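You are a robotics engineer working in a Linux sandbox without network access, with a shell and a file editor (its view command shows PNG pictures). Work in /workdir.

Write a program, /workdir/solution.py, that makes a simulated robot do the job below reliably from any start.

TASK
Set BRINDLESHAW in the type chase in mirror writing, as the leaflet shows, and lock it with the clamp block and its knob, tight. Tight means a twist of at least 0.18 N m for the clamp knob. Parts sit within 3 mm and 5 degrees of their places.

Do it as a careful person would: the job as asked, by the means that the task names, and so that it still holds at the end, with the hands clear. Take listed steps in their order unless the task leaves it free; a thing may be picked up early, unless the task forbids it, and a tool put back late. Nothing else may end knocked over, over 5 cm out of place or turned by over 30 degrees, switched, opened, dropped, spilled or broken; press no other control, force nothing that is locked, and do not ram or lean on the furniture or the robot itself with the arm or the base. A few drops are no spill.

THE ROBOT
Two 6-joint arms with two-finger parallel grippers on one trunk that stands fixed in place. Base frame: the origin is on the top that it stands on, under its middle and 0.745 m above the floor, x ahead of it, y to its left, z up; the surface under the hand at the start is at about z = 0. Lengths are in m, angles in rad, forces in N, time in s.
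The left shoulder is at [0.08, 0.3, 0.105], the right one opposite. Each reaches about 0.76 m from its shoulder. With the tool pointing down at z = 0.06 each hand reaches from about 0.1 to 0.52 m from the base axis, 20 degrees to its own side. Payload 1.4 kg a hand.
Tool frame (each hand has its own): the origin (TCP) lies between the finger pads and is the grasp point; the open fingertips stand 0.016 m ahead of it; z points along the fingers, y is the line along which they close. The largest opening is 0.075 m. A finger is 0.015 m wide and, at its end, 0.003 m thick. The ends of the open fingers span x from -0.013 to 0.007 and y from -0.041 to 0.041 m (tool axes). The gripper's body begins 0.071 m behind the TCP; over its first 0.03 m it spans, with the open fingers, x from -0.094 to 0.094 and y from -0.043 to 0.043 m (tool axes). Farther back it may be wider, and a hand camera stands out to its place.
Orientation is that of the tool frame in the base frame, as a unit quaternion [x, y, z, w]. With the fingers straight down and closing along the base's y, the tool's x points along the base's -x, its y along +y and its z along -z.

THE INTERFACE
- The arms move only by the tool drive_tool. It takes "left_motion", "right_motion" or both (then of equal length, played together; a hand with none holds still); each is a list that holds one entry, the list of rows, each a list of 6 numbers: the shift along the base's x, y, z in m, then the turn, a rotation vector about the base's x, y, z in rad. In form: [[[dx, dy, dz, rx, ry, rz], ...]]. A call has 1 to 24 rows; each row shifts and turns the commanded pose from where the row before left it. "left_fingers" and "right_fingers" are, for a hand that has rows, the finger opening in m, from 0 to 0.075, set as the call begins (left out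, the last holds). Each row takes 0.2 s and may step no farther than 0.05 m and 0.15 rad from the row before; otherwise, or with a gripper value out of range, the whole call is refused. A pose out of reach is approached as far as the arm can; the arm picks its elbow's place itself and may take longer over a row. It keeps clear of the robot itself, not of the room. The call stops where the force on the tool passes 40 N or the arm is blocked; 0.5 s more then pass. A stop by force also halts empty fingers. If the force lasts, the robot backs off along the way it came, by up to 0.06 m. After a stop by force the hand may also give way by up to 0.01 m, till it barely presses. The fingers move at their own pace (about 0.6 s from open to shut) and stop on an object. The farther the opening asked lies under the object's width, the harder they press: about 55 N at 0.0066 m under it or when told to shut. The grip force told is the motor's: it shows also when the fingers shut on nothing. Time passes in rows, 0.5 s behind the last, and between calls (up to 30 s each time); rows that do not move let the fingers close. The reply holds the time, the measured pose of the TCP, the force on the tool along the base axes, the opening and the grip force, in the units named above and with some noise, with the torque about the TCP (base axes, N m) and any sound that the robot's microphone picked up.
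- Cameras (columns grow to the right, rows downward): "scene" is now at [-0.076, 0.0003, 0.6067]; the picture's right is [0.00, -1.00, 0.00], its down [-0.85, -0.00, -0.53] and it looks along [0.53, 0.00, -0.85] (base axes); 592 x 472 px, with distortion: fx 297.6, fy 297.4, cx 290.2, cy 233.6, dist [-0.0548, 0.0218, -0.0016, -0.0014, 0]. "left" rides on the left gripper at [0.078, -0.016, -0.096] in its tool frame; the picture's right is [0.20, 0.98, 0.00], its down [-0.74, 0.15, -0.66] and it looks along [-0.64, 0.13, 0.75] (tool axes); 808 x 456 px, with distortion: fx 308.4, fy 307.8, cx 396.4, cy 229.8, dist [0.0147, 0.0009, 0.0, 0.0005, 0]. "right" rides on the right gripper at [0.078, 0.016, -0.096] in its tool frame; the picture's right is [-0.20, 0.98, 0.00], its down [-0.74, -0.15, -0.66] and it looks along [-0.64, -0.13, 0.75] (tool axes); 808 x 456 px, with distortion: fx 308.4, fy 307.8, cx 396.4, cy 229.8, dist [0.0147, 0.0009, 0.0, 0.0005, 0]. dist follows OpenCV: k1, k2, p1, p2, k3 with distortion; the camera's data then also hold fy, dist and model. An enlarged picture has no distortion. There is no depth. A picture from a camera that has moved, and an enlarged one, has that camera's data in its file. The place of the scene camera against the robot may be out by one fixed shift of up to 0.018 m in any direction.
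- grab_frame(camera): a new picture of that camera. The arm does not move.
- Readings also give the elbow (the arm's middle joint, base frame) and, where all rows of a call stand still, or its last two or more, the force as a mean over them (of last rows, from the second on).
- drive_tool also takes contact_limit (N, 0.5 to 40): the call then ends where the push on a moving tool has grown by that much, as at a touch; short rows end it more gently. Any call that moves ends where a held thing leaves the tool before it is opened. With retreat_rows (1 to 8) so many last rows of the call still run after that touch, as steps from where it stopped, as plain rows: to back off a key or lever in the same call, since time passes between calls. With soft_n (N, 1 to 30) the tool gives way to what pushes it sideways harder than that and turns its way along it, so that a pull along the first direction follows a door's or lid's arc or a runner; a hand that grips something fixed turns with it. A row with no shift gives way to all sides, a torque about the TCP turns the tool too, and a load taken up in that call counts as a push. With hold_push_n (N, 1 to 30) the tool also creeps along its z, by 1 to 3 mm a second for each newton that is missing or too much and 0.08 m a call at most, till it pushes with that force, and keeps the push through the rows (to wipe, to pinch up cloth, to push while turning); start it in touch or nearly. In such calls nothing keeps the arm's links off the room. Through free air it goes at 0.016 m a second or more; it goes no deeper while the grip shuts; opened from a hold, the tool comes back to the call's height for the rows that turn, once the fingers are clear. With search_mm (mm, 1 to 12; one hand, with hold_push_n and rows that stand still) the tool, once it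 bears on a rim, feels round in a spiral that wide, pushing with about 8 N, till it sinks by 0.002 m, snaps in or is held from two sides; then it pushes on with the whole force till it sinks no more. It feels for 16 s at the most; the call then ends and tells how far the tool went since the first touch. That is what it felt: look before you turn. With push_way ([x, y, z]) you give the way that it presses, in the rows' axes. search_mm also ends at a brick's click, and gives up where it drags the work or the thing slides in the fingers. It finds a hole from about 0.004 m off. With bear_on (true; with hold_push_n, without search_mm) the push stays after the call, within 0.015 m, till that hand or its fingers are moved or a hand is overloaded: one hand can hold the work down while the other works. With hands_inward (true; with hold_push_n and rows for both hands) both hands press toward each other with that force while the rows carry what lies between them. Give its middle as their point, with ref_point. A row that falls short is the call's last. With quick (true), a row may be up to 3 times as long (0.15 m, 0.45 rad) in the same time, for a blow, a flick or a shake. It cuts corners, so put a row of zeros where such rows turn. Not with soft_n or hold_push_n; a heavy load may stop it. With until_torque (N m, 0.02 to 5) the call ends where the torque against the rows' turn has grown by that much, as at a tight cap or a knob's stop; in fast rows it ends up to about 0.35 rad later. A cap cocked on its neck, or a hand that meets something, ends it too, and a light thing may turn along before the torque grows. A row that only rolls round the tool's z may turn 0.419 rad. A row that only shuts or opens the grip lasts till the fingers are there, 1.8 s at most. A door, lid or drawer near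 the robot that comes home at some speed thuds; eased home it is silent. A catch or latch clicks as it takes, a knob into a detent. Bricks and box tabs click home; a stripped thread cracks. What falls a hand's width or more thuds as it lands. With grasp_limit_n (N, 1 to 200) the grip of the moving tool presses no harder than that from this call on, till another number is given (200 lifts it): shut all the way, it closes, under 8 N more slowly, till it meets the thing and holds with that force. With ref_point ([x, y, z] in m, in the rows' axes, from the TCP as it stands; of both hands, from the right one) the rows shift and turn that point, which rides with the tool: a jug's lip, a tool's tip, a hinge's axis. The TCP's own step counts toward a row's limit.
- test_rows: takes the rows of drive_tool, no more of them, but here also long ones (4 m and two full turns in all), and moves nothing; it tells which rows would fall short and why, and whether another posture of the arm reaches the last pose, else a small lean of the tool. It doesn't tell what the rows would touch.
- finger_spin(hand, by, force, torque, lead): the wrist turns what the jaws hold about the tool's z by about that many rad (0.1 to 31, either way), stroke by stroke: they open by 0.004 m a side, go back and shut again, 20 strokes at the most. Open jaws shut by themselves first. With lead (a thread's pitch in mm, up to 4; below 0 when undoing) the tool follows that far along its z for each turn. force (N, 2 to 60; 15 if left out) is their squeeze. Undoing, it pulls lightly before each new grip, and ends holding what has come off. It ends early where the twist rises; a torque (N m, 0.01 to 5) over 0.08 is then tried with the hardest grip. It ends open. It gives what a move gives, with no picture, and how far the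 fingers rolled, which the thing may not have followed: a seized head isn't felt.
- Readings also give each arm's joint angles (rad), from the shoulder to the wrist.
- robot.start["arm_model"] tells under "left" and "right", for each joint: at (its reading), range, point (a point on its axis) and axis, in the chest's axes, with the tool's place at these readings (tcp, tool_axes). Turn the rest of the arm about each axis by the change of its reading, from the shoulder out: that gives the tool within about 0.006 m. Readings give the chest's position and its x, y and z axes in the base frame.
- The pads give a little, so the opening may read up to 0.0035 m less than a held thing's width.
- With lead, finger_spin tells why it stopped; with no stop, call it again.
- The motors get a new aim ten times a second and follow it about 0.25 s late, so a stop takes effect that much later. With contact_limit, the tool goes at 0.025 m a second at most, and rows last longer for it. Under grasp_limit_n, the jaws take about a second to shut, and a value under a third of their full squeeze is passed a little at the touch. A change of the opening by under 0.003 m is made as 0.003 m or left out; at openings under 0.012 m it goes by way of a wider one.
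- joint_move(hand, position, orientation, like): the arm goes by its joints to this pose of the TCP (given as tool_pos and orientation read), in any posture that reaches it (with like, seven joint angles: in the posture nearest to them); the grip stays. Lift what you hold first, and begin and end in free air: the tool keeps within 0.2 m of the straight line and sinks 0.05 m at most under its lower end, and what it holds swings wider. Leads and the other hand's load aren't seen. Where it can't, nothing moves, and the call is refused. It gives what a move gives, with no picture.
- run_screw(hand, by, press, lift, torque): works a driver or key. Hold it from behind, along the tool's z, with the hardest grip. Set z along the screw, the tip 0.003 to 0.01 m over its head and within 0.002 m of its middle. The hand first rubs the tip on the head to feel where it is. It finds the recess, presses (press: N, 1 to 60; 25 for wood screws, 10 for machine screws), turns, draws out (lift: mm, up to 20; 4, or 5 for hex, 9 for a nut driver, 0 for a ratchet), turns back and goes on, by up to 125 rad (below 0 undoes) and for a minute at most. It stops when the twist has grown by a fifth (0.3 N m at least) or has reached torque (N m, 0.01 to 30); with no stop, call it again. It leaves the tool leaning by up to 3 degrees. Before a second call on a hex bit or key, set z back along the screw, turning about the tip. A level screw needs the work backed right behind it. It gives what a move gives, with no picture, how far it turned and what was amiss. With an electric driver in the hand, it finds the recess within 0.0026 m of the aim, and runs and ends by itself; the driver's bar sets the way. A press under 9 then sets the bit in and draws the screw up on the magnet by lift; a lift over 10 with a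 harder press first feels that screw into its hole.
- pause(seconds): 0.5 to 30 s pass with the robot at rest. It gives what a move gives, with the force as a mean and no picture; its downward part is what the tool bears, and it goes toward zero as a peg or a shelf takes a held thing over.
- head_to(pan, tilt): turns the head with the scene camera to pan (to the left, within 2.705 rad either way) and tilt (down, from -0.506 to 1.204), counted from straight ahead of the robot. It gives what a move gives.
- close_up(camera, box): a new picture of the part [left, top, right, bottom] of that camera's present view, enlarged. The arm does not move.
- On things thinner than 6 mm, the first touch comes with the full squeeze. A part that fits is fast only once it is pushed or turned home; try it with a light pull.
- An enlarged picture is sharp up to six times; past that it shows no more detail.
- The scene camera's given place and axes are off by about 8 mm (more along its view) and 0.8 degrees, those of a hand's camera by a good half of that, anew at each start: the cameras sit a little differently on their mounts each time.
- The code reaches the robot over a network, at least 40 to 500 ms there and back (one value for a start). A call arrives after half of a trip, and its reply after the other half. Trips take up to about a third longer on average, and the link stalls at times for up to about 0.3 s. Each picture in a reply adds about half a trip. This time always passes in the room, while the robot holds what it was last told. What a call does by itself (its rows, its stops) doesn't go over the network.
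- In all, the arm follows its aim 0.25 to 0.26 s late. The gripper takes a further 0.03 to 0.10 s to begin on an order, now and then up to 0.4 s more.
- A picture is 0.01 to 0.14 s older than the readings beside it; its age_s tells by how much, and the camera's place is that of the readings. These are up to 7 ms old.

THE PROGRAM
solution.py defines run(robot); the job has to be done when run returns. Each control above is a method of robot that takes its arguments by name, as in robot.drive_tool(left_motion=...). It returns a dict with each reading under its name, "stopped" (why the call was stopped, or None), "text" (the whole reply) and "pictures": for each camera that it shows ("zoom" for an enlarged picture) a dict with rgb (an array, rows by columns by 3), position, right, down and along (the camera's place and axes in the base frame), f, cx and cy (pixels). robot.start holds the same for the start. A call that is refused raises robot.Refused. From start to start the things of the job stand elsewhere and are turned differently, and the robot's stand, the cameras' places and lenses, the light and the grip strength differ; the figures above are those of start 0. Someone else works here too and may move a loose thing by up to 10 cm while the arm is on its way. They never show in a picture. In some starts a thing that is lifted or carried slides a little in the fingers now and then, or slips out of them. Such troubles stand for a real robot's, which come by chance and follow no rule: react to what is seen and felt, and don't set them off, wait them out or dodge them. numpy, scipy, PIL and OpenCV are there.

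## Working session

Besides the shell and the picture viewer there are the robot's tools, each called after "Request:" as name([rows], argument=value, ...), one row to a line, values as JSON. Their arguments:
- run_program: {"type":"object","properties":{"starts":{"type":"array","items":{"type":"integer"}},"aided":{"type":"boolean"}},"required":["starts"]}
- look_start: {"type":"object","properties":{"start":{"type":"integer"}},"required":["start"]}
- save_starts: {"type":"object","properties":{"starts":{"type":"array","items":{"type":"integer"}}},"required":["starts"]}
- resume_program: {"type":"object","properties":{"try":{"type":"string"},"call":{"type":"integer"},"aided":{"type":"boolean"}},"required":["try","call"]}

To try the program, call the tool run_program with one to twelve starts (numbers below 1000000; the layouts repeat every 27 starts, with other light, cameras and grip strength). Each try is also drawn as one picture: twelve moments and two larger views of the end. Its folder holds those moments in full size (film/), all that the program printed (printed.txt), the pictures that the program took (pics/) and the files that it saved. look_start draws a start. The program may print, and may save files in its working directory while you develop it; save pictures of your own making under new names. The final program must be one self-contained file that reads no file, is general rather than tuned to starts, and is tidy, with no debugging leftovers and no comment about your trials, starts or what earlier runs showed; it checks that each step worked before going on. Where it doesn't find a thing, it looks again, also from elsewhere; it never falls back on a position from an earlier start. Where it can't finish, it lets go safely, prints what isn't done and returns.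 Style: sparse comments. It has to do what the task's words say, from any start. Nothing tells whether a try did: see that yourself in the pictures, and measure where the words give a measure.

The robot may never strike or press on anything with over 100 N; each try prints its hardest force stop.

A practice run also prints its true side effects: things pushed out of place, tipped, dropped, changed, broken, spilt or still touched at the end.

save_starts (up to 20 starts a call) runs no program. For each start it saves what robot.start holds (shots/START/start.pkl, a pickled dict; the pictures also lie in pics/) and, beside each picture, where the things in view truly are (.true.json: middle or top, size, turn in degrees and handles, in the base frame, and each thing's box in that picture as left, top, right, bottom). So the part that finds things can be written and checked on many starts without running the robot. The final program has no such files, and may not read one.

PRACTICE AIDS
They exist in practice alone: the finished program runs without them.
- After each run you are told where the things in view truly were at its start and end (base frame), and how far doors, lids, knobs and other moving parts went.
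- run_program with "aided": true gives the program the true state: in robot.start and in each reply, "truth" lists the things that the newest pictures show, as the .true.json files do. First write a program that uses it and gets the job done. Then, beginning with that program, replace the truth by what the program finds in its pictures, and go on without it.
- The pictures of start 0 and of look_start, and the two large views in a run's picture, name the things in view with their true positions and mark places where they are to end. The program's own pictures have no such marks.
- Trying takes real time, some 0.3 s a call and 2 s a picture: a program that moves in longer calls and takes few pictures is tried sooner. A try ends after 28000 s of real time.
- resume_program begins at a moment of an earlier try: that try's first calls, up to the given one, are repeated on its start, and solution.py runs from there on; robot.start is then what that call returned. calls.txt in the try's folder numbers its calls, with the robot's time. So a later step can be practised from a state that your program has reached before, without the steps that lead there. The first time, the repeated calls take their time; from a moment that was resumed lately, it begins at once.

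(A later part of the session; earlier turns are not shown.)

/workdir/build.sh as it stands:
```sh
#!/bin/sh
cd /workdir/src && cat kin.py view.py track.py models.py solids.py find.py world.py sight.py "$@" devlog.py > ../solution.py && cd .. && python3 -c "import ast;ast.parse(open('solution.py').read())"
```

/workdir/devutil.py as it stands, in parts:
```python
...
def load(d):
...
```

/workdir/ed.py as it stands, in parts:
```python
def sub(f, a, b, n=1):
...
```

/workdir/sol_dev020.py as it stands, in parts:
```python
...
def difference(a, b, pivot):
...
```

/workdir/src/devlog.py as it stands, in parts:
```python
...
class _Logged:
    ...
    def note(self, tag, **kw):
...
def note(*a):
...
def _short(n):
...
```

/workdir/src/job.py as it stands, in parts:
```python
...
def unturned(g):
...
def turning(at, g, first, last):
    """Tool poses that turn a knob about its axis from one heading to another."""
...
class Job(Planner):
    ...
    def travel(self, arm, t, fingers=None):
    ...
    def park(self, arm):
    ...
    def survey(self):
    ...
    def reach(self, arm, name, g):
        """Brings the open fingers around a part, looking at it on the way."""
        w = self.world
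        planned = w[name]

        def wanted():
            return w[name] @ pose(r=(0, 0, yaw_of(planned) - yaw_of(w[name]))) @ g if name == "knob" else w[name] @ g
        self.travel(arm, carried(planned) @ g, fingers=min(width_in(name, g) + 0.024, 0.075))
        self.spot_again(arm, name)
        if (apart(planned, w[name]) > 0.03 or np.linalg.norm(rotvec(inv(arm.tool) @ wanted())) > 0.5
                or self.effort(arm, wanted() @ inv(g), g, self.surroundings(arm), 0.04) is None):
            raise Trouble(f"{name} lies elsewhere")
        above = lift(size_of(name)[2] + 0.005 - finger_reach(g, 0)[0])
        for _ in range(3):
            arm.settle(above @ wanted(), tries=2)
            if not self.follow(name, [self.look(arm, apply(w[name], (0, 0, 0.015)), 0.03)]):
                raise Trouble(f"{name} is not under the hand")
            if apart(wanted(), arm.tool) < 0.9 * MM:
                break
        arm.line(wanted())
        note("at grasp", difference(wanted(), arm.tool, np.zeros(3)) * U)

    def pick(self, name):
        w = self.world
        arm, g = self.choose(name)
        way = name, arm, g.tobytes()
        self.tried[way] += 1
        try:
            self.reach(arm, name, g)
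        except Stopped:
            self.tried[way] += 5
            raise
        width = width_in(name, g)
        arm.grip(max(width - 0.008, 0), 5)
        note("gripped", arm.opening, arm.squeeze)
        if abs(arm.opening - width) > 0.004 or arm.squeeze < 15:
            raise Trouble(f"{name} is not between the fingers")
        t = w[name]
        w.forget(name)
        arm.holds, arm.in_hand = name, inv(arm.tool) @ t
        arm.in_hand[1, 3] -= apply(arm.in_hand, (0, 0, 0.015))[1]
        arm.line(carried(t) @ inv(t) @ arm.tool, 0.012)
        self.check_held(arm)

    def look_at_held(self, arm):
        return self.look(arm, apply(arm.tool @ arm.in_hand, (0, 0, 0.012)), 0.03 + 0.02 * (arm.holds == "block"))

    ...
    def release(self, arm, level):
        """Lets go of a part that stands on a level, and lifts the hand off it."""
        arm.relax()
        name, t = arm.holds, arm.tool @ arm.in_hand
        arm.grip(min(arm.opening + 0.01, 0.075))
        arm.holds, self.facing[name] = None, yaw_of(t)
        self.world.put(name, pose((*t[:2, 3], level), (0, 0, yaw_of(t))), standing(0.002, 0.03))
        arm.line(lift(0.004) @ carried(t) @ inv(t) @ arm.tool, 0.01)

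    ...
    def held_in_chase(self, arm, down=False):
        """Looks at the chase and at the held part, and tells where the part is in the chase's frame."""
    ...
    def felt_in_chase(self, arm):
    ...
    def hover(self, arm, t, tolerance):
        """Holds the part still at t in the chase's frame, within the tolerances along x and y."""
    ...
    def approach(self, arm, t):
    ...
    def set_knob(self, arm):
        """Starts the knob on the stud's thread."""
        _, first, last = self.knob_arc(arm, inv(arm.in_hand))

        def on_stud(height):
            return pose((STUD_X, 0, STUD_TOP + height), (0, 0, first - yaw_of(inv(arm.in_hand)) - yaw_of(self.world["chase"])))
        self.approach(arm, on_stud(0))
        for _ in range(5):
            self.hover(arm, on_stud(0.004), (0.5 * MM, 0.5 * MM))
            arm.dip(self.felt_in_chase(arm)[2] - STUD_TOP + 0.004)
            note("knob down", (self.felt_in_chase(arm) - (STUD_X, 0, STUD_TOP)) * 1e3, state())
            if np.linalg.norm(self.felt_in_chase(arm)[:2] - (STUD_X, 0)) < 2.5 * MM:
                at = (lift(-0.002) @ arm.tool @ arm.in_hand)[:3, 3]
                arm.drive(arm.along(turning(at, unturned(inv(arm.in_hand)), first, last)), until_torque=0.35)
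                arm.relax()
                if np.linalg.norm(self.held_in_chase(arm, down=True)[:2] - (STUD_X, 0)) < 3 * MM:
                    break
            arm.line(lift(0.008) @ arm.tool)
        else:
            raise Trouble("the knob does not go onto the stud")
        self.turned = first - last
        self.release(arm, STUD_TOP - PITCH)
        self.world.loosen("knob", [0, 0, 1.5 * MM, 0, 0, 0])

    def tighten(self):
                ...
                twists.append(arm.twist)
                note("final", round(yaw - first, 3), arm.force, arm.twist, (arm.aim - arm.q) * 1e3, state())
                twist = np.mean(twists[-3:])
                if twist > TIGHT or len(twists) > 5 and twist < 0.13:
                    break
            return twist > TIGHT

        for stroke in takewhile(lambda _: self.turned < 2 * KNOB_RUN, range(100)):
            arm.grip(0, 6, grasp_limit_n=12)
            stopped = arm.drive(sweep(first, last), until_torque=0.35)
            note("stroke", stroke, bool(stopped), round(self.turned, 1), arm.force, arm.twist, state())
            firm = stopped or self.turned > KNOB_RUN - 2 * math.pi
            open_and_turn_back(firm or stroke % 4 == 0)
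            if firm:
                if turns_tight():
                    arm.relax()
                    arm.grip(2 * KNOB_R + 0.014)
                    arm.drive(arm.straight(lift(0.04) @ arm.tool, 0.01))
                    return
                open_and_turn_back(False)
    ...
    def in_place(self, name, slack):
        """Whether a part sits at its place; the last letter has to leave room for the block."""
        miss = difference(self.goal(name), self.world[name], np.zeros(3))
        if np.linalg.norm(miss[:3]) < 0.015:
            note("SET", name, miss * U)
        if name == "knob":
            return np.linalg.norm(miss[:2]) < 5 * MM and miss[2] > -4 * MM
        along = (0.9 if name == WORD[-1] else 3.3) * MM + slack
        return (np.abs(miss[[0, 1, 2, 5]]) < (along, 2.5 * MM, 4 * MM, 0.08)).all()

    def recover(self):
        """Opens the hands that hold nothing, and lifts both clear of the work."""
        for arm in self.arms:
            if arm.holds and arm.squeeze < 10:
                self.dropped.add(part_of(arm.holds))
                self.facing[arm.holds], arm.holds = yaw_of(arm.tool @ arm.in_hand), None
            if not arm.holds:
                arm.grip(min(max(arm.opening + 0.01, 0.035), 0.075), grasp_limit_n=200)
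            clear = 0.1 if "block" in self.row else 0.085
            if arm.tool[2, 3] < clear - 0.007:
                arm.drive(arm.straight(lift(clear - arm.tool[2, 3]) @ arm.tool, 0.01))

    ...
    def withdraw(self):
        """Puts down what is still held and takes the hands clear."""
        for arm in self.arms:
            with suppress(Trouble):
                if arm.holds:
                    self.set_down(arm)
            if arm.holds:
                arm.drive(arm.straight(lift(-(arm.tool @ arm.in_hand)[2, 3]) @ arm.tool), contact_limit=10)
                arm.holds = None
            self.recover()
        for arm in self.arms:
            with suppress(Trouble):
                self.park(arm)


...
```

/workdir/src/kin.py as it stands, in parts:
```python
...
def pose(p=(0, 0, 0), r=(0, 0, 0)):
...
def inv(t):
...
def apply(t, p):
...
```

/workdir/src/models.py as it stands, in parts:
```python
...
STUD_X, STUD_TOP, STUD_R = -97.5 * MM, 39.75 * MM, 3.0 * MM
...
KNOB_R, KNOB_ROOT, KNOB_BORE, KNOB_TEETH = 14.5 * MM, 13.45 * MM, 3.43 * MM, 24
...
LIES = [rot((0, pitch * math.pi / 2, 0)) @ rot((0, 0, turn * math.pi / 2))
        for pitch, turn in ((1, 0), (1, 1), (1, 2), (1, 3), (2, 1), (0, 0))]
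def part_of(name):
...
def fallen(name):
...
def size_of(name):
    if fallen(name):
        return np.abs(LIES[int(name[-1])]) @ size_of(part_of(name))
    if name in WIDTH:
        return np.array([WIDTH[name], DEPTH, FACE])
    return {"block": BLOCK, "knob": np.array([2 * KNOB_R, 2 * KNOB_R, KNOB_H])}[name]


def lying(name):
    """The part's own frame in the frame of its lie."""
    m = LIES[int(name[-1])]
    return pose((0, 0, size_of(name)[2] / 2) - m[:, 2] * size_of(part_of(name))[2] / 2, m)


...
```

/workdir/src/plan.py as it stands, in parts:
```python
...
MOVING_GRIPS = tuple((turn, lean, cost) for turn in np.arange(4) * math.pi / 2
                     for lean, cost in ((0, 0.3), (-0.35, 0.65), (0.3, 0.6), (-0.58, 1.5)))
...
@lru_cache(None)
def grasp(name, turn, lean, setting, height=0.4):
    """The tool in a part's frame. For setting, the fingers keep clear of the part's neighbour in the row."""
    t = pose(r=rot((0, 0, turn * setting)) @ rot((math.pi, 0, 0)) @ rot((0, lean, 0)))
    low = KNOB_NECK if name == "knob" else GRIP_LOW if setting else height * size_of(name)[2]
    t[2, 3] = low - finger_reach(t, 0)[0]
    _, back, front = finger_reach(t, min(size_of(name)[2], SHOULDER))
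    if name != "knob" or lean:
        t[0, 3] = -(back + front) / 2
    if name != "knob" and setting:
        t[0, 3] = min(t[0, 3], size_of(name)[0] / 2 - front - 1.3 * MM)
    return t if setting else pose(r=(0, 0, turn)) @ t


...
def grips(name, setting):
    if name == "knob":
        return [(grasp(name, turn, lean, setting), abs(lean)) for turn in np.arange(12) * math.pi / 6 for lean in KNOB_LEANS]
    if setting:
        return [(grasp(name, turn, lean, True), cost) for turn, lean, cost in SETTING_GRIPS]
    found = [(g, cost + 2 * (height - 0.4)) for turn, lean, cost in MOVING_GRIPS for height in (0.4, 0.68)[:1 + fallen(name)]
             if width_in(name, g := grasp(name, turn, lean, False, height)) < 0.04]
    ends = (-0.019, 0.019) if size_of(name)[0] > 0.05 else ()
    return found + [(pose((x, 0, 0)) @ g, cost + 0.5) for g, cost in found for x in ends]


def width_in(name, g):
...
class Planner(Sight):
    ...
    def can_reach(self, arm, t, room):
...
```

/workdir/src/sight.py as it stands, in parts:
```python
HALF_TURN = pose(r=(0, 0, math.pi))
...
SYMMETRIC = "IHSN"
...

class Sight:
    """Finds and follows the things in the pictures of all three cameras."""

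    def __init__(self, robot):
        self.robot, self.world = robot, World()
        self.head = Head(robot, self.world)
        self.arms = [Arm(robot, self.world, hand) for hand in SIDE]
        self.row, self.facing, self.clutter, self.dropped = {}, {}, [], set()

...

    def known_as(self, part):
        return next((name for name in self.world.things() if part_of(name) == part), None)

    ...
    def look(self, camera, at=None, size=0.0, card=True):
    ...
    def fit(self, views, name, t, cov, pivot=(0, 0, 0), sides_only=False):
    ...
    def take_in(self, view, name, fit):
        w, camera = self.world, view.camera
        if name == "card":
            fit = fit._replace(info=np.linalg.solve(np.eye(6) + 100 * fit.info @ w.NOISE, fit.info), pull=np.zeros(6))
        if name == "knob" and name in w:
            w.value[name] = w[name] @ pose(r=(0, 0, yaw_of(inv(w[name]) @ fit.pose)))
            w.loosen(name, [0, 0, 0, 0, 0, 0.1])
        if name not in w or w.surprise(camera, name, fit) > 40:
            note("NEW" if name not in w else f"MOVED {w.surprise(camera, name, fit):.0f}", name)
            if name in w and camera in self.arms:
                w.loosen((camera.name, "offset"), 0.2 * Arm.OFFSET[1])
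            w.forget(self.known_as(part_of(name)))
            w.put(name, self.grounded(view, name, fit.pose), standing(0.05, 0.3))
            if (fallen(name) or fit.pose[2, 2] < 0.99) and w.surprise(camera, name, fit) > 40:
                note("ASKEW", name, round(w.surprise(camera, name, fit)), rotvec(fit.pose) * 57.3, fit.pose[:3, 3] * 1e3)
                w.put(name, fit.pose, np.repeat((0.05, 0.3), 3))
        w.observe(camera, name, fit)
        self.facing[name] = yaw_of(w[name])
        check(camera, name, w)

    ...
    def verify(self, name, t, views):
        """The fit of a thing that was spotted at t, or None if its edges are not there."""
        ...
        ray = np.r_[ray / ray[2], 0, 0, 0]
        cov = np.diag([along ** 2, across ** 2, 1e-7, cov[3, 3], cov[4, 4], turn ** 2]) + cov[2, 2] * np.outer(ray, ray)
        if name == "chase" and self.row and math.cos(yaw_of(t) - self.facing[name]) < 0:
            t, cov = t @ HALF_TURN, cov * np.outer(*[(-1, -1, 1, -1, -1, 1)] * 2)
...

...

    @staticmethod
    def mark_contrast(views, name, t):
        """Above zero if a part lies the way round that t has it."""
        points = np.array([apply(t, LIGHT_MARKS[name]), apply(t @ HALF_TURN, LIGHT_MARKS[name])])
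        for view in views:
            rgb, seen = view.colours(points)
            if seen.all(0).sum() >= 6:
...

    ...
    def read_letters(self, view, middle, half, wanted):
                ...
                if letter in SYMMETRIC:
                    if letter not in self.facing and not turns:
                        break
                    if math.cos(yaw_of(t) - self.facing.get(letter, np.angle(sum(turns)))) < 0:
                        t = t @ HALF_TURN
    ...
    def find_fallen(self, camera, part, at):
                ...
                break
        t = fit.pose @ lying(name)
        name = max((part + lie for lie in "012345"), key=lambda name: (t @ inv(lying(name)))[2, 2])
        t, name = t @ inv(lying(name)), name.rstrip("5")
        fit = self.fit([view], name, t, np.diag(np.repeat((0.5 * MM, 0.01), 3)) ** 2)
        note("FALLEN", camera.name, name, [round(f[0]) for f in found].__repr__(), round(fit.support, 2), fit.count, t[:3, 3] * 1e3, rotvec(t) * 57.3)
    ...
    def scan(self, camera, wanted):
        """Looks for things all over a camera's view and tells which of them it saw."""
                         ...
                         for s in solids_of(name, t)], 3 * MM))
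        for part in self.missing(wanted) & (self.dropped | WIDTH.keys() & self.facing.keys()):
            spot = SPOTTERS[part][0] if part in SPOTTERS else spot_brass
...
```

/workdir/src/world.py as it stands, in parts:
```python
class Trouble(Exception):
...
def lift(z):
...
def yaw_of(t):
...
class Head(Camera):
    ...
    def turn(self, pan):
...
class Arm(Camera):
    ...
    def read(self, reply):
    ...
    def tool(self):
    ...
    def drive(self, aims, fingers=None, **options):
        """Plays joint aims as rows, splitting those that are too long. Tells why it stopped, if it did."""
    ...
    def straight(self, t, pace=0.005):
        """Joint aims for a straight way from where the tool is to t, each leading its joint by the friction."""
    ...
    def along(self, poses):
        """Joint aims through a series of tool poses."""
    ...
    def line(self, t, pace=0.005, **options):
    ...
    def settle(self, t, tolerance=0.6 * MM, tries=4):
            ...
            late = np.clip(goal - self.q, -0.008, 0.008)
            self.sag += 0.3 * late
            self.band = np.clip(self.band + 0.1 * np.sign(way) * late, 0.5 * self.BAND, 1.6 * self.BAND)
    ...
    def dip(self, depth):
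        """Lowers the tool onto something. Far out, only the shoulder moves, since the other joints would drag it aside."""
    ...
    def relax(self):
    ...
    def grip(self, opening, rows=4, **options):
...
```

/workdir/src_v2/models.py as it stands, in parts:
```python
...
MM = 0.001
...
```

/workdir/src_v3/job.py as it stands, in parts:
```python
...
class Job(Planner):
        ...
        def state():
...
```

```bash
cd /workdir && python3 - <<'E'
from ed import sub
# grips by depth
sub('plan.py','def grasp(name, turn, lean, setting, height=0.4):','def grasp(name, turn, lean, setting, depth=0.0):')
sub('plan.py','GRIP_LOW if setting else height * size_of(name)[2]','GRIP_LOW if setting else size_of(name)[2] - depth')
sub('plan.py','''    found = [(g, cost + 2 * (height - 0.4)) for turn, lean, cost in MOVING_GRIPS for height in (0.4, 0.68)[:1 + fallen(name)]
             if width_in(name, g := grasp(name, turn, lean, False, height)) < 0.04]''',
'''    # A fallen part is taken by its top, above the rim of a tray.
    depths = ((5.5 * MM, 0), (4 * MM, 0.4)) if fallen(name) else ((13 * MM, 0),)
    found = [(g, cost + more) for turn, lean, cost in MOVING_GRIPS for depth, more in depths
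             if width_in(name, g := grasp(name, turn, lean, False, depth)) < 0.04]''')
sub('job.py','if abs(arm.opening - width) > 0.004 or arm.squeeze < 15:\n            raise Trouble(f"{name} is not between the fingers")\n','self.check_grip(arm, name, width)\n')
sub('job.py','''    def look_at_held(self, arm):''','''    @staticmethod
    def check_grip(arm, name, width):
        if not -4 * MM < arm.opening - width < MM or arm.squeeze < 7:
            raise Trouble(f"{name} is not alone between the fingers")

    def look_at_held(self, arm):''')
sub('job.py','''        note("at grasp", difference(wanted(), arm.tool, np.zeros(3)) * U)
''','''        note("at grasp", difference(wanted(), arm.tool, np.zeros(3)) * U, arm.sag * 1e3)
        if arm.tool[2, 3] - wanted()[2, 3] > 6 * MM:
            raise Trouble(f"the fingers do not get down around {name}")
''')
sub('world.py','self.sag += 0.3 * late','self.sag = np.clip(self.sag + 0.3 * late, -0.02, 0.02)')
sub('job.py','''        for _ in range(5):
            self.hover(arm, on_stud(0.004), (0.5 * MM, 0.5 * MM))
            arm.dip(self.felt_in_chase(arm)[2] - STUD_TOP + 0.004)
            note("knob down", (self.felt_in_chase(arm) - (STUD_X, 0, STUD_TOP)) * 1e3, state())
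            if np.linalg.norm(self.felt_in_chase(arm)[:2] - (STUD_X, 0)) < 2.5 * MM:
                at = (lift(-0.002) @ arm.tool @ arm.in_hand)[:3, 3]
                arm.drive(arm.along(turning(at, unturned(inv(arm.in_hand)), first, last)), until_torque=0.35)
                arm.relax()
                if np.linalg.norm(self.held_in_chase(arm, down=True)[:2] - (STUD_X, 0)) < 3 * MM:
                    break
            arm.line(lift(0.008) @ arm.tool)
''','''        for _ in range(5):
            self.hover(arm, on_stud(0.004), (0.5 * MM, 0.5 * MM))
            arm.dip(self.felt_in_chase(arm)[2] - STUD_TOP + 0.004)
            note("knob down", (self.felt_in_chase(arm) - (STUD_X, 0, STUD_TOP)) * 1e3, state())
            if centred(self.felt_in_chase(arm)):
                at = (lift(-0.002) @ arm.tool @ arm.in_hand)[:3, 3]
                arm.drive(arm.along(turning(at, unturned(inv(arm.in_hand)), first, last)), until_torque=0.35)
                arm.relax()
                if centred(self.held_in_chase(arm, down=True)) or resists_pull():
                    break
            arm.line(lift(0.008) @ arm.tool)
''')
sub('job.py','''        self.approach(arm, on_stud(0))
''','''
        def centred(at):
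            return math.hypot(at[0] - STUD_X, at[1]) < 2.5 * MM

        def resists_pull():
            before = arm.tool[2, 3]
            arm.line(lift(0.005) @ arm.tool)
            note("pull", round((arm.tool[2, 3] - before) * 1e3, 1), arm.force)
            return arm.tool[2, 3] - before < 2 * MM
        self.approach(arm, on_stud(0))
''')
sub('job.py','return np.linalg.norm(miss[:2]) < 5 * MM and miss[2] > -4 * MM','return np.linalg.norm(miss[:2]) < 7.5 * MM and miss[2] > -4 * MM and np.linalg.norm(miss[3:5]) < 0.15')
sub('job.py','''            arm.grip(0, 6, grasp_limit_n=12)
''','''            arm.grip(0, 6, grasp_limit_n=12)
            note("knob grip", arm.opening, arm.squeeze)
            self.check_grip(arm, "knob", 2 * KNOB_R)
''')
# remembering which way round a thing was
sub('models.py','''    m = LIES[int(name[-1])]
''','''    m = LIES[int(name[-1]) if fallen(name) else 5]
''')
sub('sight.py','''    def known_as(self, part):''','''    def remember(self, name, t):
        self.last_seen[part_of(name)] = t @ lying(name) if fallen(name) else t

    def known_as(self, part):''')
sub('models.py','LIES[int(name[-1]) if fallen(name) else 5]','LIES[int(name[-1])]')
sub('sight.py','self.row, self.facing, self.clutter','self.row, self.last_seen, self.clutter')
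sub('sight.py','self.facing[name] = yaw_of(w[name])','self.remember(name, w[name])')
sub('sight.py','''if name == "chase" and self.row and math.cos(yaw_of(t) - self.facing[name]) < 0:''','''if name == "chase" and self.row and opposed(t, self.last_seen[name]):''')
sub('sight.py','''                    if letter not in self.facing and not turns:
                        break
                    if math.cos(yaw_of(t) - self.facing.get(letter, np.angle(sum(turns)))) < 0:''','''                    if letter not in self.last_seen and not turns:
                        break
                    if opposed(t, self.last_seen.get(letter, pose(r=(0, 0, np.angle(sum(turns)))))):''')
sub('sight.py','WIDTH.keys() & self.facing.keys()','WIDTH.keys() & self.last_seen.keys()')
sub('sight.py','''        t = fit.pose @ lying(name)
''','''        t = fit.pose @ lying(name)
        if part in SYMMETRIC and opposed(t, self.last_seen[part]):
            t = t @ HALF_TURN
''')
sub('sight.py','''class Sight:''','''def opposed(a, b):
    """Whether a would be nearer to b after half a turn about its own z."""
    return np.trace((inv(a) @ b)[:2, :2]) < 0


class Sight:''')
sub('job.py','''        arm.holds, self.facing[name] = None, yaw_of(t)
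''','''        arm.holds = None
        self.remember(name, t)
''')
sub('job.py','''                self.facing[arm.holds], arm.holds = yaw_of(arm.tool @ arm.in_hand), None
''','''                self.remember(arm.holds, arm.tool @ arm.in_hand)
                arm.holds = None
''')
E
grep -n "facing" src/*.py | grep -v "^src/e"; grep -h "gripped\|stroke" runs/024_start3/notes.txt | tail -3; python3 - <<'E'
exec(open('/workdir/dev.py').read())
v=[]
for d in ('runs/024_start3','runs/024_start7','runs/024_start14','runs/024_start19','runs/023_start13'):
    for n,name,a,r in load(d):
        if a.get('grasp_limit_n')==12:
            h='left' if 'left_motion' in a else 'right'; v.append((r[h+'_gripper_width']*1e3,r[h+'_grip_force']))
print(len(v),np.percentile(v,[0,5,50,95,100],axis=0).T)
E
python3 mont.py v/a.png 3 0.6 $(ls runs/024_start3/fit_*_knob_0.jpg | sed -n '1p;3p;5p;7p;9p;12p')
```

```text
990 stroke 24 False 35.0 [-0.9  2.5  0.0] 0.1 [(34.0, [0.226, -0.002, 0.02]), (104.0, [0.145, -0.056, 0.042])]
996 stroke 25 False 36.4 [-1.6  3.2 -0.7] 0.07 [(34.0, [0.226, -0.002, 0.02]), (26.0, [0.145, -0.056, 0.042])]
1011 stroke 26 False 38.0 [-0.3  2.6 -0.5] 0.06 [(34.0, [0.226, -0.002, 0.02]), (-17.0, [0.145, -0.056, 0.042])]
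141 [[26.2 26.4 27.5 28.3 28.5]
 [ 7.   8.  12.5 14.6 15.6]]
```

View /workdir/v/a.png

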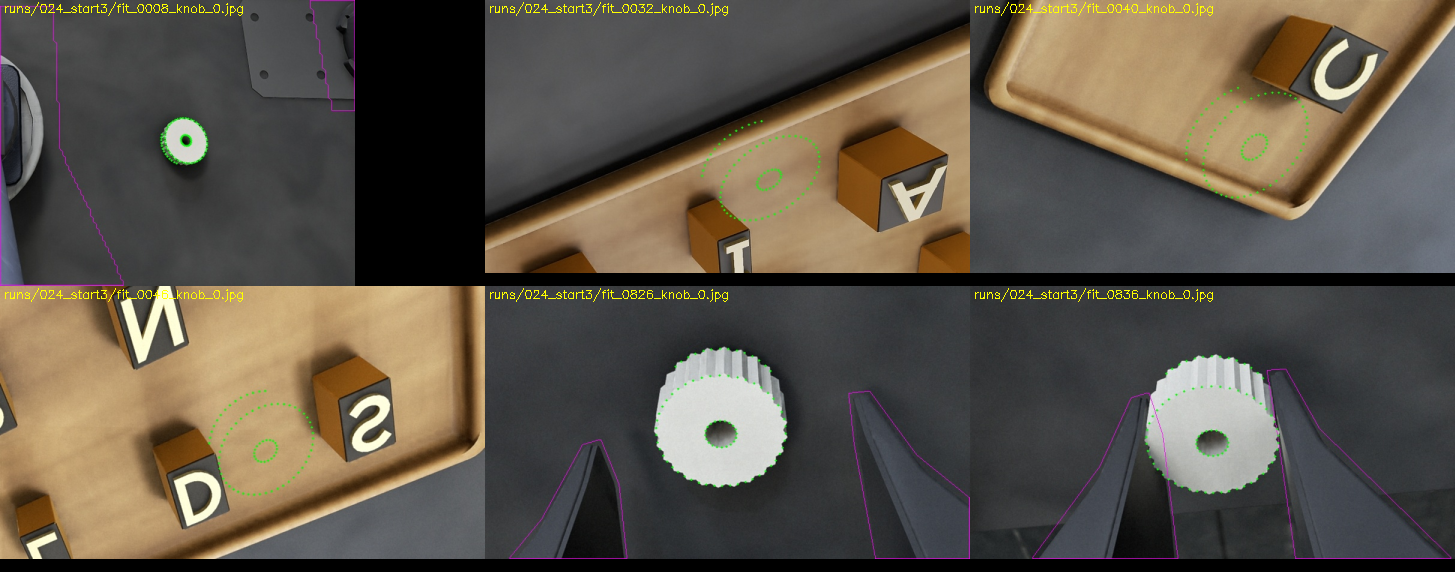

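```bash
cd /workdir && python3 - <<'E'
from ed import sub
sub('job.py','or arm.squeeze < 7:','or arm.squeeze < 4:')
E
cat > src/e11.py <<'E'


def run(robot):
    import pickle
    rng = np.random.default_rng()
    job = Job(robot)
    job.survey()
    out = []
    for name in ("knob", "block"):
        for attempt in range(3):
            try:
                job.pick(name)
            except Trouble as e:
                note("TROUBLE", str(e)); job.recover(); 
                if name in job.world: continue
                break
            arm = next(a for a in job.arms if a.holds)
            at = apply(arm.tool @ arm.in_hand, (0, 0, 0.012))
            before = arm.tool
            for k in range(30):
                a = rng.uniform(0, 2 * math.pi)
                tilt = rng.uniform(0.2, 0.6 + 0.3 * attempt) * np.array([math.cos(a), math.sin(a), 0]) * (1 - k / 40)
                t = lift(0.01 * attempt) @ pose(at, tilt) @ pose(-at) @ arm.tool
                if job.can_reach(arm, t, 0.02):
                    break
            arm.drive(arm.straight(t, 0.01))
            arm.grip(arm.opening + 0.012)
            arm.drive(arm.straight(lift(0.02) @ before, 0.01), fingers=0.075)
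            held = arm.tool @ arm.in_hand
            arm.holds = None
            job.look(arm)
            tr = [v for n, v in LOG.truth.items() if _short(n) == name][0]
            print(name, np.round(tilt * 57.3), tr["centre"], tr["tilt"], tr["foot_top_z"])
            if tr["tilt"] < 5 and name in job.scan(arm, {name}):
                continue
            c = np.array(tr["centre"])
            for k in range(3):
                t = pose((c[0], c[1], 0.085)) @ pose(r=(0, 0, (0, 1.3, -1.3)[k])) @ pose(r=before[:3, :3])
                try:
                    if job.can_reach(arm, t, 0.02):
                        job.travel(arm, t)
                except Trouble:
                    job.recover()
                for cam in (arm, job.head)[:1 + (k == 2)]:
                    if cam is job.head:
                        job.park(arm); job.head.turn(math.atan2(c[1], c[0]))
                    for size in (0, 0.05):
                        v = job.look(cam, c if size else None, size)
                        out.append(dict(name=name, truth=tr, cam=cam.name, size=size, eye=v.eye, hidden=v.hidden > 0.5, held=held,
                                        pic=dict(rgb=v.rgb.astype(np.uint8), f=v.f[0], fy=v.f[1], cx=v.c[0], cy=v.c[1], dist=v.dist)))
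            break
    pickle.dump(out, open("drops.pkl", "wb"))
E
./build.sh plan.py job.py e11.py
```

```text
(no output)
```

Request:
run_program(starts=[27,28,30,31,34,38,39,40], aided=true)

```text
start 27: the program ran to its end; ended at 175 s after 124 calls; force stops 0; side effects: none; picture: runs/025_start27/film.png
truly, at the start (base frame, m): type chase middle [0.193, 0.12, 0.02], turned -75.0 degrees; letter b type middle [0.209, -0.255, 0.016], turned -101.0 degrees; letter r type middle [0.389, 0.195, 0.016], turned -91.0 degrees; letter i type middle [0.336, 0.271, 0.016], turned -91.0 degrees; letter n type middle [0.219, -0.206, 0.016], turned -101.0 degrees; letter d type middle [0.272, -0.217, 0.016], turned -101.0 degrees; letter l type middle [0.262, -0.266, 0.016], turned -101.0 degrees; letter e type middle [0.391, 0.345, 0.016], turned -91.0 degrees; letter s type middle [0.282, -0.168, 0.016], turned -101.0 degrees; letter h type middle [0.39, 0.245, 0.016], turned -91.0 degrees; letter a type middle [0.337, 0.321, 0.016], turned -91.0 degrees; letter w type middle [0.336, 0.221, 0.016], turned -91.0 degrees; clamp block middle [0.419, -0.031, 0.011], turned 20.0 degrees; clamp knob middle [0.241, -0.074, 0.009], turned 82.0 degrees; letter t type middle [0.391, 0.295, 0.016], turned -91.0 degrees; left type tray middle [0.363, 0.27, 0.006], turned -91.0 degrees
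truly, at the end (base frame, m): type chase middle [0.193, 0.12, 0.02], turned -75.0 degrees; letter b type middle [0.209, -0.255, 0.016], turned -101.0 degrees; letter r type middle [0.389, 0.195, 0.016], turned -91.0 degrees; letter i type middle [0.336, 0.271, 0.016], turned -91.0 degrees; letter n type middle [0.219, -0.206, 0.016], turned -101.0 degrees; letter d type middle [0.272, -0.217, 0.016], turned -101.0 degrees; letter l type middle [0.262, -0.266, 0.016], turned -101.0 degrees; letter e type middle [0.391, 0.345, 0.016], turned -91.0 degrees; letter s type middle [0.282, -0.168, 0.016], turned -101.0 degrees; letter h type middle [0.39, 0.245, 0.016], turned -91.0 degrees; letter a type middle [0.337, 0.321, 0.016], turned -91.0 degrees; letter w type middle [0.336, 0.221, 0.016], turned -91.0 degrees; clamp block middle [0.421, -0.069, 0.011], turned -8.0 degrees; clamp knob middle [0.228, -0.038, 0.013], turned -125.0 degrees; letter c type middle [0.252, -0.315, 0.016], turned -101.0 degrees; right type tray middle [0.24, -0.236, 0.006], turned -101.0 degrees
knob [-16. -19.   0.] [0.228, -0.038, 0.013] 90 [-0.005, 0.032]
block [25. -4.  0.] [0.421, -0.069, 0.011] 180 [0.0, 0.021]
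real seconds 164 cpu 21 calls 124 troubles at []

start 28: the program ran to its end; ended at 183 s after 135 calls; force stops 0; side effects: none; picture: runs/025_start28/film.png
truly, at the start (base frame, m): type chase middle [0.231, -0.091, 0.02], turned 1.0 degrees; letter b type middle [0.206, -0.336, 0.016], turned -99.0 degrees; letter r type middle [0.361, 0.171, 0.016], turned -70.0 degrees; letter i type middle [0.285, 0.223, 0.016], turned -70.0 degrees; letter n type middle [0.214, -0.287, 0.016], turned -99.0 degrees; letter d type middle [0.267, -0.295, 0.016], turned -99.0 degrees; letter l type middle [0.26, -0.344, 0.016], turned -99.0 degrees; letter e type middle [0.31, 0.312, 0.016], turned -70.0 degrees; letter s type middle [0.275, -0.246, 0.016], turned -99.0 degrees; letter h type middle [0.344, 0.218, 0.016], turned -70.0 degrees; letter a type middle [0.268, 0.27, 0.016], turned -70.0 degrees; letter w type middle [0.302, 0.176, 0.016], turned -70.0 degrees; clamp block middle [0.132, 0.071, 0.011], turned 114.0 degrees; clamp knob middle [0.317, 0.02, 0.009], turned -156.0 degrees; letter t type middle [0.327, 0.265, 0.016], turned -70.0 degrees; left type tray middle [0.31, 0.232, 0.006], turned -70.0 degrees
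truly, at the end (base frame, m): type chase middle [0.231, -0.091, 0.02], turned 1.0 degrees; letter b type middle [0.206, -0.336, 0.016], turned -99.0 degrees; letter r type middle [0.361, 0.171, 0.016], turned -70.0 degrees; letter i type middle [0.285, 0.223, 0.016], turned -70.0 degrees; letter n type middle [0.214, -0.287, 0.016], turned -99.0 degrees; letter d type middle [0.267, -0.295, 0.016], turned -99.0 degrees; letter l type middle [0.26, -0.344, 0.016], turned -99.0 degrees; letter e type middle [0.31, 0.312, 0.016], turned -70.0 degrees; letter s type middle [0.275, -0.246, 0.016], turned -99.0 degrees; letter h type middle [0.344, 0.218, 0.016], turned -70.0 degrees; letter a type middle [0.268, 0.27, 0.016], turned -70.0 degrees; letter w type middle [0.302, 0.176, 0.016], turned -70.0 degrees; clamp block middle [0.108, 0.052, 0.011], turned 154.0 degrees; clamp knob middle [0.289, 0.027, 0.013], turned -146.0 degrees; letter c type middle [0.252, -0.394, 0.016], turned -99.0 degrees; right type tray middle [0.237, -0.316, 0.006], turned -99.0 degrees
knob [13. 17.  0.] [0.289, 0.027, 0.013] 90 [-0.005, 0.032]
block [ 1. 19.  0.] [0.108, 0.052, 0.011] 90 [0.0, 0.021]
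real seconds 167 cpu 20 calls 135 troubles at []

start 30: the program ran to its end; ended at 235 s after 143 calls; force stops 0; side effects: none; picture: runs/025_start30/film.png
truly, at the start (base frame, m): type chase middle [0.226, -0.002, 0.02], turned 34.0 degrees; letter b type middle [0.263, -0.308, 0.016], turned -82.0 degrees; letter r type middle [0.408, 0.223, 0.016], turned -91.0 degrees; letter i type middle [0.355, 0.299, 0.016], turned -91.0 degrees; letter n type middle [0.256, -0.259, 0.016], turned -82.0 degrees; letter d type middle [0.31, -0.251, 0.016], turned -82.0 degrees; letter l type middle [0.317, -0.301, 0.016], turned -82.0 degrees; letter e type middle [0.411, 0.373, 0.016], turned -91.0 degrees; letter s type middle [0.303, -0.202, 0.016], turned -82.0 degrees; letter h type middle [0.409, 0.273, 0.016], turned -91.0 degrees; letter a type middle [0.356, 0.349, 0.016], turned -91.0 degrees; letter w type middle [0.355, 0.249, 0.016], turned -91.0 degrees; clamp block middle [0.413, -0.1, 0.011], turned -58.0 degrees; clamp knob middle [-0.005, -0.146, 0.009], turned 95.0 degrees; letter t type middle [0.41, 0.323, 0.016], turned -91.0 degrees; left type tray middle [0.382, 0.299, 0.006], turned -91.0 degrees
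truly, at the end (base frame, m): type chase middle [0.226, -0.002, 0.02], turned 34.0 degrees; letter b type middle [0.263, -0.308, 0.016], turned -82.0 degrees; letter r type middle [0.408, 0.223, 0.016], turned -91.0 degrees; letter i type middle [0.355, 0.299, 0.016], turned -91.0 degrees; letter n type middle [0.256, -0.259, 0.016], turned -82.0 degrees; letter d type middle [0.31, -0.251, 0.016], turned -82.0 degrees; letter l type middle [0.317, -0.301, 0.016], turned -82.0 degrees; letter e type middle [0.411, 0.373, 0.016], turned -91.0 degrees; letter s type middle [0.303, -0.202, 0.016], turned -82.0 degrees; letter h type middle [0.409, 0.273, 0.016], turned -91.0 degrees; letter a type middle [0.356, 0.349, 0.016], turned -91.0 degrees; letter w type middle [0.355, 0.249, 0.016], turned -91.0 degrees; clamp block middle [0.38, -0.098, 0.011], turned -59.0 degrees; clamp knob middle [-0.074, -0.183, 0.009], turned 156.0 degrees; letter c type middle [0.324, -0.35, 0.016], turned -82.0 degrees; right type tray middle [0.287, -0.28, 0.006], turned -82.0 degrees
knob [-13.  20.   0.] [-0.074, -0.183, 0.009] 180 [0.0, 0.018]
block [-21. -12.   0.] [0.38, -0.098, 0.011] 90 [0.0, 0.021]
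real seconds 190 cpu 23 calls 143 troubles at []

start 31: the program ran to its end; ended at 149 s after 124 calls; force stops 0; side effects: none; picture: runs/025_start31/film.png
truly, at the start (base frame, m): type chase middle [0.165, 0.035, 0.02], turned -102.0 degrees; letter b type middle [0.336, -0.285, 0.016], turned -103.0 degrees; letter r type middle [0.268, 0.276, 0.016], turned -80.0 degrees; letter i type middle [0.201, 0.341, 0.016], turned -80.0 degrees; letter n type middle [0.347, -0.236, 0.016], turned -103.0 degrees; letter d type middle [0.4, -0.248, 0.016], turned -103.0 degrees; letter l type middle [0.389, -0.297, 0.016], turned -103.0 degrees; letter s type middle [0.411, -0.199, 0.016], turned -103.0 degrees; letter h type middle [0.259, 0.325, 0.016], turned -80.0 degrees; letter w type middle [0.21, 0.291, 0.016], turned -80.0 degrees; clamp block middle [0.392, 0.167, 0.011], turned -85.0 degrees; clamp knob middle [0.141, -0.154, 0.009], turned 81.0 degrees; letter c type middle [0.378, -0.345, 0.016], turned -103.0 degrees; right type tray middle [0.368, -0.266, 0.006], turned -103.0 degrees; letter t type middle [0.25, 0.375, 0.016], turned -80.0 degrees; left type tray middle [0.228, 0.345, 0.006], turned -80.0 degrees
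truly, at the end (base frame, m): type chase middle [0.165, 0.035, 0.02], turned -102.0 degrees; letter b type middle [0.336, -0.285, 0.016], turned -103.0 degrees; letter r type middle [0.268, 0.276, 0.016], turned -80.0 degrees; letter i type middle [0.201, 0.341, 0.016], turned -80.0 degrees; letter n type middle [0.347, -0.236, 0.016], turned -103.0 degrees; letter d type middle [0.4, -0.248, 0.016], turned -103.0 degrees; letter l type middle [0.389, -0.297, 0.016], turned -103.0 degrees; letter e type middle [0.242, 0.424, 0.016], turned -80.0 degrees; letter s type middle [0.411, -0.199, 0.016], turned -103.0 degrees; letter h type middle [0.259, 0.325, 0.016], turned -80.0 degrees; letter a type middle [0.193, 0.39, 0.016], turned -80.0 degrees; letter w type middle [0.21, 0.291, 0.016], turned -80.0 degrees; clamp block middle [0.405, 0.185, 0.011], turned -71.0 degrees; clamp knob middle [0.162, -0.251, 0.013], turned 11.0 degrees; letter t type middle [0.25, 0.375, 0.016], turned -80.0 degrees; left type tray middle [0.228, 0.345, 0.006], turned -80.0 degrees
knob [-16.  -4.   0.] [0.162, -0.251, 0.013] 90 [-0.005, 0.032]
block [-19.   5.   0.] [0.405, 0.185, 0.011] 90 [0.0, 0.021]
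real seconds 162 cpu 22 calls 124 troubles at []

start 34: the program ran to its end; ended at 221 s after 138 calls; force stops 0; side effects: none; picture: runs/025_start34/film.png
truly, at the start (base frame, m): type chase middle [0.243, 0.211, 0.02], turned -82.0 degrees; letter b type middle [0.131, -0.079, 0.016], turned -87.0 degrees; letter i type middle [0.2, 0.485, 0.016], turned -74.0 degrees; letter n type middle [0.129, -0.029, 0.016], turned -87.0 degrees; letter d type middle [0.182, -0.026, 0.016], turned -87.0 degrees; letter l type middle [0.185, -0.076, 0.016], turned -87.0 degrees; letter e type middle [0.231, 0.571, 0.016], turned -74.0 degrees; letter s type middle [0.18, 0.024, 0.016], turned -87.0 degrees; letter a type middle [0.186, 0.533, 0.016], turned -74.0 degrees; clamp block middle [0.427, 0.262, 0.011], turned -117.0 degrees; clamp knob middle [0.379, 0.164, 0.009], turned 48.0 degrees; leaflet middle [0.588, 0.197, 0.133], turned -89.0 degrees; left type tray middle [0.226, 0.492, 0.006], turned -74.0 degrees; letter c type middle [0.187, -0.126, 0.016], turned -87.0 degrees; letter t type middle [0.245, 0.523, 0.016], turned -74.0 degrees; right type tray middle [0.157, -0.052, 0.006], turned -87.0 degrees
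truly, at the end (base frame, m): type chase middle [0.243, 0.211, 0.02], turned -82.0 degrees; letter b type middle [0.131, -0.079, 0.016], turned -87.0 degrees; letter r type middle [0.272, 0.427, 0.016], turned -74.0 degrees; letter i type middle [0.2, 0.485, 0.016], turned -74.0 degrees; letter n type middle [0.129, -0.029, 0.016], turned -87.0 degrees; letter d type middle [0.182, -0.026, 0.016], turned -87.0 degrees; letter l type middle [0.185, -0.076, 0.016], turned -87.0 degrees; letter e type middle [0.231, 0.571, 0.016], turned -74.0 degrees; letter s type middle [0.18, 0.024, 0.016], turned -87.0 degrees; letter h type middle [0.258, 0.475, 0.016], turned -74.0 degrees; letter a type middle [0.186, 0.533, 0.016], turned -74.0 degrees; letter w type middle [0.213, 0.436, 0.016], turned -74.0 degrees; clamp block middle [0.47, 0.225, 0.011], turned -90.0 degrees; clamp knob middle [0.369, 0.13, 0.013], turned -67.0 degrees; left type tray middle [0.226, 0.492, 0.006], turned -74.0 degrees; letter t type middle [0.245, 0.523, 0.016], turned -74.0 degrees
knob [ 21. -14.   0.] [0.38, 0.164, 0.009] 0 [0.0, 0.018]
knob [-16. -32.   0.] [0.369, 0.13, 0.013] 90 [-0.005, 0.032]
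block [ -8. -19.   0.] [0.47, 0.225, 0.011] 180 [0.0, 0.021]
real seconds 189 cpu 21 calls 138 troubles at []

start 38: the program ran to its end; ended at 146 s after 132 calls; force stops 0; side effects: none; picture: runs/025_start38/film.png
truly, at the start (base frame, m): type chase middle [0.217, -0.189, 0.02], turned 96.0 degrees; letter b type middle [0.126, -0.559, 0.016], turned -85.0 degrees; letter r type middle [0.329, 0.051, 0.016], turned -75.0 degrees; letter i type middle [0.258, 0.11, 0.016], turned -75.0 degrees; letter n type middle [0.122, -0.509, 0.016], turned -85.0 degrees; letter d type middle [0.176, -0.504, 0.016], turned -85.0 degrees; letter l type middle [0.18, -0.554, 0.016], turned -85.0 degrees; letter e type middle [0.291, 0.196, 0.016], turned -75.0 degrees; letter s type middle [0.171, -0.454, 0.016], turned -85.0 degrees; letter h type middle [0.317, 0.099, 0.016], turned -75.0 degrees; letter a type middle [0.245, 0.158, 0.016], turned -75.0 degrees; letter w type middle [0.271, 0.061, 0.016], turned -75.0 degrees; clamp block middle [0.355, -0.231, 0.011], turned -93.0 degrees; clamp knob middle [0.403, -0.417, 0.009], turned -30.0 degrees; letter t type middle [0.304, 0.148, 0.016], turned -75.0 degrees; leaflet middle [0.586, -0.171, 0.133], turned -93.0 degrees
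truly, at the end (base frame, m): type chase middle [0.217, -0.189, 0.02], turned 96.0 degrees; letter b type middle [0.126, -0.559, 0.016], turned -85.0 degrees; letter r type middle [0.329, 0.051, 0.016], turned -75.0 degrees; letter i type middle [0.258, 0.11, 0.016], turned -75.0 degrees; letter n type middle [0.122, -0.509, 0.016], turned -85.0 degrees; letter d type middle [0.176, -0.504, 0.016], turned -85.0 degrees; letter l type middle [0.18, -0.554, 0.016], turned -85.0 degrees; letter e type middle [0.291, 0.196, 0.016], turned -75.0 degrees; letter s type middle [0.171, -0.454, 0.016], turned -85.0 degrees; letter h type middle [0.317, 0.099, 0.016], turned -75.0 degrees; letter a type middle [0.245, 0.158, 0.016], turned -75.0 degrees; letter w type middle [0.271, 0.061, 0.016], turned -75.0 degrees; clamp block middle [0.387, -0.17, 0.011], turned -30.0 degrees; clamp knob middle [0.403, -0.476, 0.009], turned 30.0 degrees; right type tray middle [0.151, -0.531, 0.006], turned -85.0 degrees; letter c type middle [0.185, -0.604, 0.016], turned -85.0 degrees
knob [-16.  -2.   0.] [0.403, -0.476, 0.009] 180 [0.0, 0.018]
block [ 12. -14.   0.] [0.365, -0.212, 0.011] 0 [0.0, 0.021]
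block [ 12. -19.   0.] [0.387, -0.17, 0.011] 180 [0.0, 0.021]
real seconds 153 cpu 18 calls 132 troubles at []

start 39: the program ran to its end; ended at 277 s after 156 calls; force stops 0; side effects: none; picture: runs/025_start39/film.png
truly, at the start (base frame, m): type chase middle [0.183, 0.163, 0.02], turned -99.0 degrees; letter b type middle [0.132, -0.146, 0.016], turned -90.0 degrees; letter r type middle [0.179, 0.449, 0.016], turned -121.0 degrees; letter i type middle [0.171, 0.541, 0.016], turned -121.0 degrees; letter n type middle [0.132, -0.096, 0.016], turned -90.0 degrees; letter d type middle [0.186, -0.096, 0.016], turned -90.0 degrees; letter l type middle [0.186, -0.146, 0.016], turned -90.0 degrees; letter e type middle [0.256, 0.578, 0.016], turned -121.0 degrees; letter s type middle [0.186, -0.046, 0.016], turned -90.0 degrees; letter h type middle [0.205, 0.492, 0.016], turned -121.0 degrees; letter a type middle [0.196, 0.584, 0.016], turned -121.0 degrees; letter w type middle [0.146, 0.498, 0.016], turned -121.0 degrees; clamp block middle [0.388, 0.33, 0.011], turned -108.0 degrees; clamp knob middle [0.305, 0.061, 0.009], turned 63.0 degrees; leaflet middle [0.548, 0.276, 0.133], turned -96.0 degrees; letter c type middle [0.185, -0.196, 0.016], turned -90.0 degrees
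truly, at the end (base frame, m): type chase middle [0.183, 0.163, 0.02], turned -99.0 degrees; letter b type middle [0.132, -0.146, 0.016], turned -90.0 degrees; letter r type middle [0.179, 0.449, 0.016], turned -121.0 degrees; letter n type middle [0.132, -0.096, 0.016], turned -90.0 degrees; letter d type middle [0.186, -0.096, 0.016], turned -90.0 degrees; letter l type middle [0.186, -0.146, 0.016], turned -90.0 degrees; letter e type middle [0.256, 0.578, 0.016], turned -121.0 degrees; letter s type middle [0.186, -0.046, 0.016], turned -90.0 degrees; letter w type middle [0.146, 0.498, 0.016], turned -121.0 degrees; clamp block middle [0.445, 0.337, 0.014], turned -96.0 degrees; clamp knob middle [0.312, 0.06, 0.012], turned 63.0 degrees; left type tray middle [0.194, 0.527, 0.006], turned -121.0 degrees; letter c type middle [0.185, -0.196, 0.016], turned -90.0 degrees; right type tray middle [0.159, -0.121, 0.006], turned -90.0 degrees; leaflet middle [0.548, 0.276, 0.133], turned -96.0 degrees
knob [-19.  20.   0.] [0.312, 0.06, 0.012] 47 [-0.008, 0.032]
block [-14.   4.   0.] [0.394, 0.336, 0.011] 0 [0.0, 0.021]
block [ 13. -10.   0.] [0.407, 0.344, 0.011] 0 [0.0, 0.021]
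block [-13. -64.   0.] [0.445, 0.337, 0.014] 157 [0.0, 0.028]
real seconds 232 cpu 23 calls 156 troubles at []

start 40: the program ran to its end; ended at 289 s after 174 calls; force stops 0; side effects: none; picture: runs/025_start40/film.png
truly, at the start (base frame, m): type chase middle [0.173, 0.123, 0.02], turned -2.0 degrees; letter b type middle [0.162, -0.086, 0.016], turned -111.0 degrees; letter r type middle [0.343, 0.352, 0.016], turned -71.0 degrees; letter i type middle [0.267, 0.405, 0.016], turned -71.0 degrees; letter n type middle [0.179, -0.04, 0.016], turned -111.0 degrees; letter d type middle [0.23, -0.059, 0.016], turned -111.0 degrees; letter l type middle [0.212, -0.105, 0.016], turned -111.0 degrees; letter e type middle [0.294, 0.494, 0.016], turned -71.0 degrees; letter s type middle [0.248, -0.012, 0.016], turned -111.0 degrees; letter h type middle [0.327, 0.399, 0.016], turned -71.0 degrees; letter w type middle [0.284, 0.358, 0.016], turned -71.0 degrees; clamp block middle [0.296, 0.23, 0.011], turned 143.0 degrees; clamp knob middle [0.376, 0.059, 0.009], turned 51.0 degrees; leaflet middle [0.532, 0.305, 0.133], turned -92.0 degrees; left type tray middle [0.293, 0.414, 0.006], turned -71.0 degrees; letter t type middle [0.31, 0.447, 0.016], turned -71.0 degrees
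truly, at the end (base frame, m): type chase middle [0.173, 0.123, 0.02], turned -2.0 degrees; letter b type middle [0.162, -0.086, 0.016], turned -111.0 degrees; letter r type middle [0.343, 0.352, 0.016], turned -71.0 degrees; letter i type middle [0.267, 0.405, 0.016], turned -71.0 degrees; letter n type middle [0.179, -0.04, 0.016], turned -111.0 degrees; letter d type middle [0.23, -0.059, 0.016], turned -111.0 degrees; letter l type middle [0.212, -0.105, 0.016], turned -111.0 degrees; letter e type middle [0.294, 0.494, 0.016], turned -71.0 degrees; letter s type middle [0.248, -0.012, 0.016], turned -111.0 degrees; letter h type middle [0.327, 0.399, 0.016], turned -71.0 degrees; letter a type middle [0.251, 0.453, 0.016], turned -71.0 degrees; letter w type middle [0.284, 0.358, 0.016], turned -71.0 degrees; clamp block middle [0.384, 0.159, 0.011], turned -104.0 degrees; clamp knob middle [0.378, 0.056, 0.012], turned 24.0 degrees; letter t type middle [0.31, 0.447, 0.016], turned -71.0 degrees; left type tray middle [0.293, 0.414, 0.006], turned -71.0 degrees
knob [33.  2.  0.] [0.38, 0.054, 0.009] 0 [0.0, 0.018]
knob [ 29. -22.   0.] [0.378, 0.056, 0.012] 47 [-0.008, 0.032]
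block [-21.  -7.   0.] [0.308, 0.205, 0.011] 0 [0.0, 0.021]
block [ 40. -21.   0.] [0.337, 0.219, 0.011] 0 [0.0, 0.021]
block [-44. -23.   0.] [0.384, 0.159, 0.011] 90 [0.0, 0.021]
real seconds 231 cpu 22 calls 174 troubles at []
```

```bash
cd /workdir && cat > an54.py <<'E'
import pickle,glob,numpy as np,cv2
ims=[]
for d in sorted(glob.glob('runs/025_*')):
    D=pickle.load(open(d+'/drops.pkl','rb'))
    z=[s for s in D if s['name']=='knob' and s['size'] and s['cam']!='scene']
    for s in z[:2]:
        im=s['pic']['rgb'][:,:,::-1]; h,w=im.shape[:2]; im=im[:,(w-h)//2:(w+h)//2]
        im=cv2.resize(np.ascontiguousarray(im),(360,360)); cv2.putText(im,d[-2:]+' '+str(s['truth']['tilt']),(5,18),0,0.6,(0,255,255),2); ims.append(im)
cv2.imwrite('v/a.png',np.vstack([np.hstack(ims[k:k+4]) for k in range(0,16,4)]))
E
python3 an54.py
```

```text
(no output)
```

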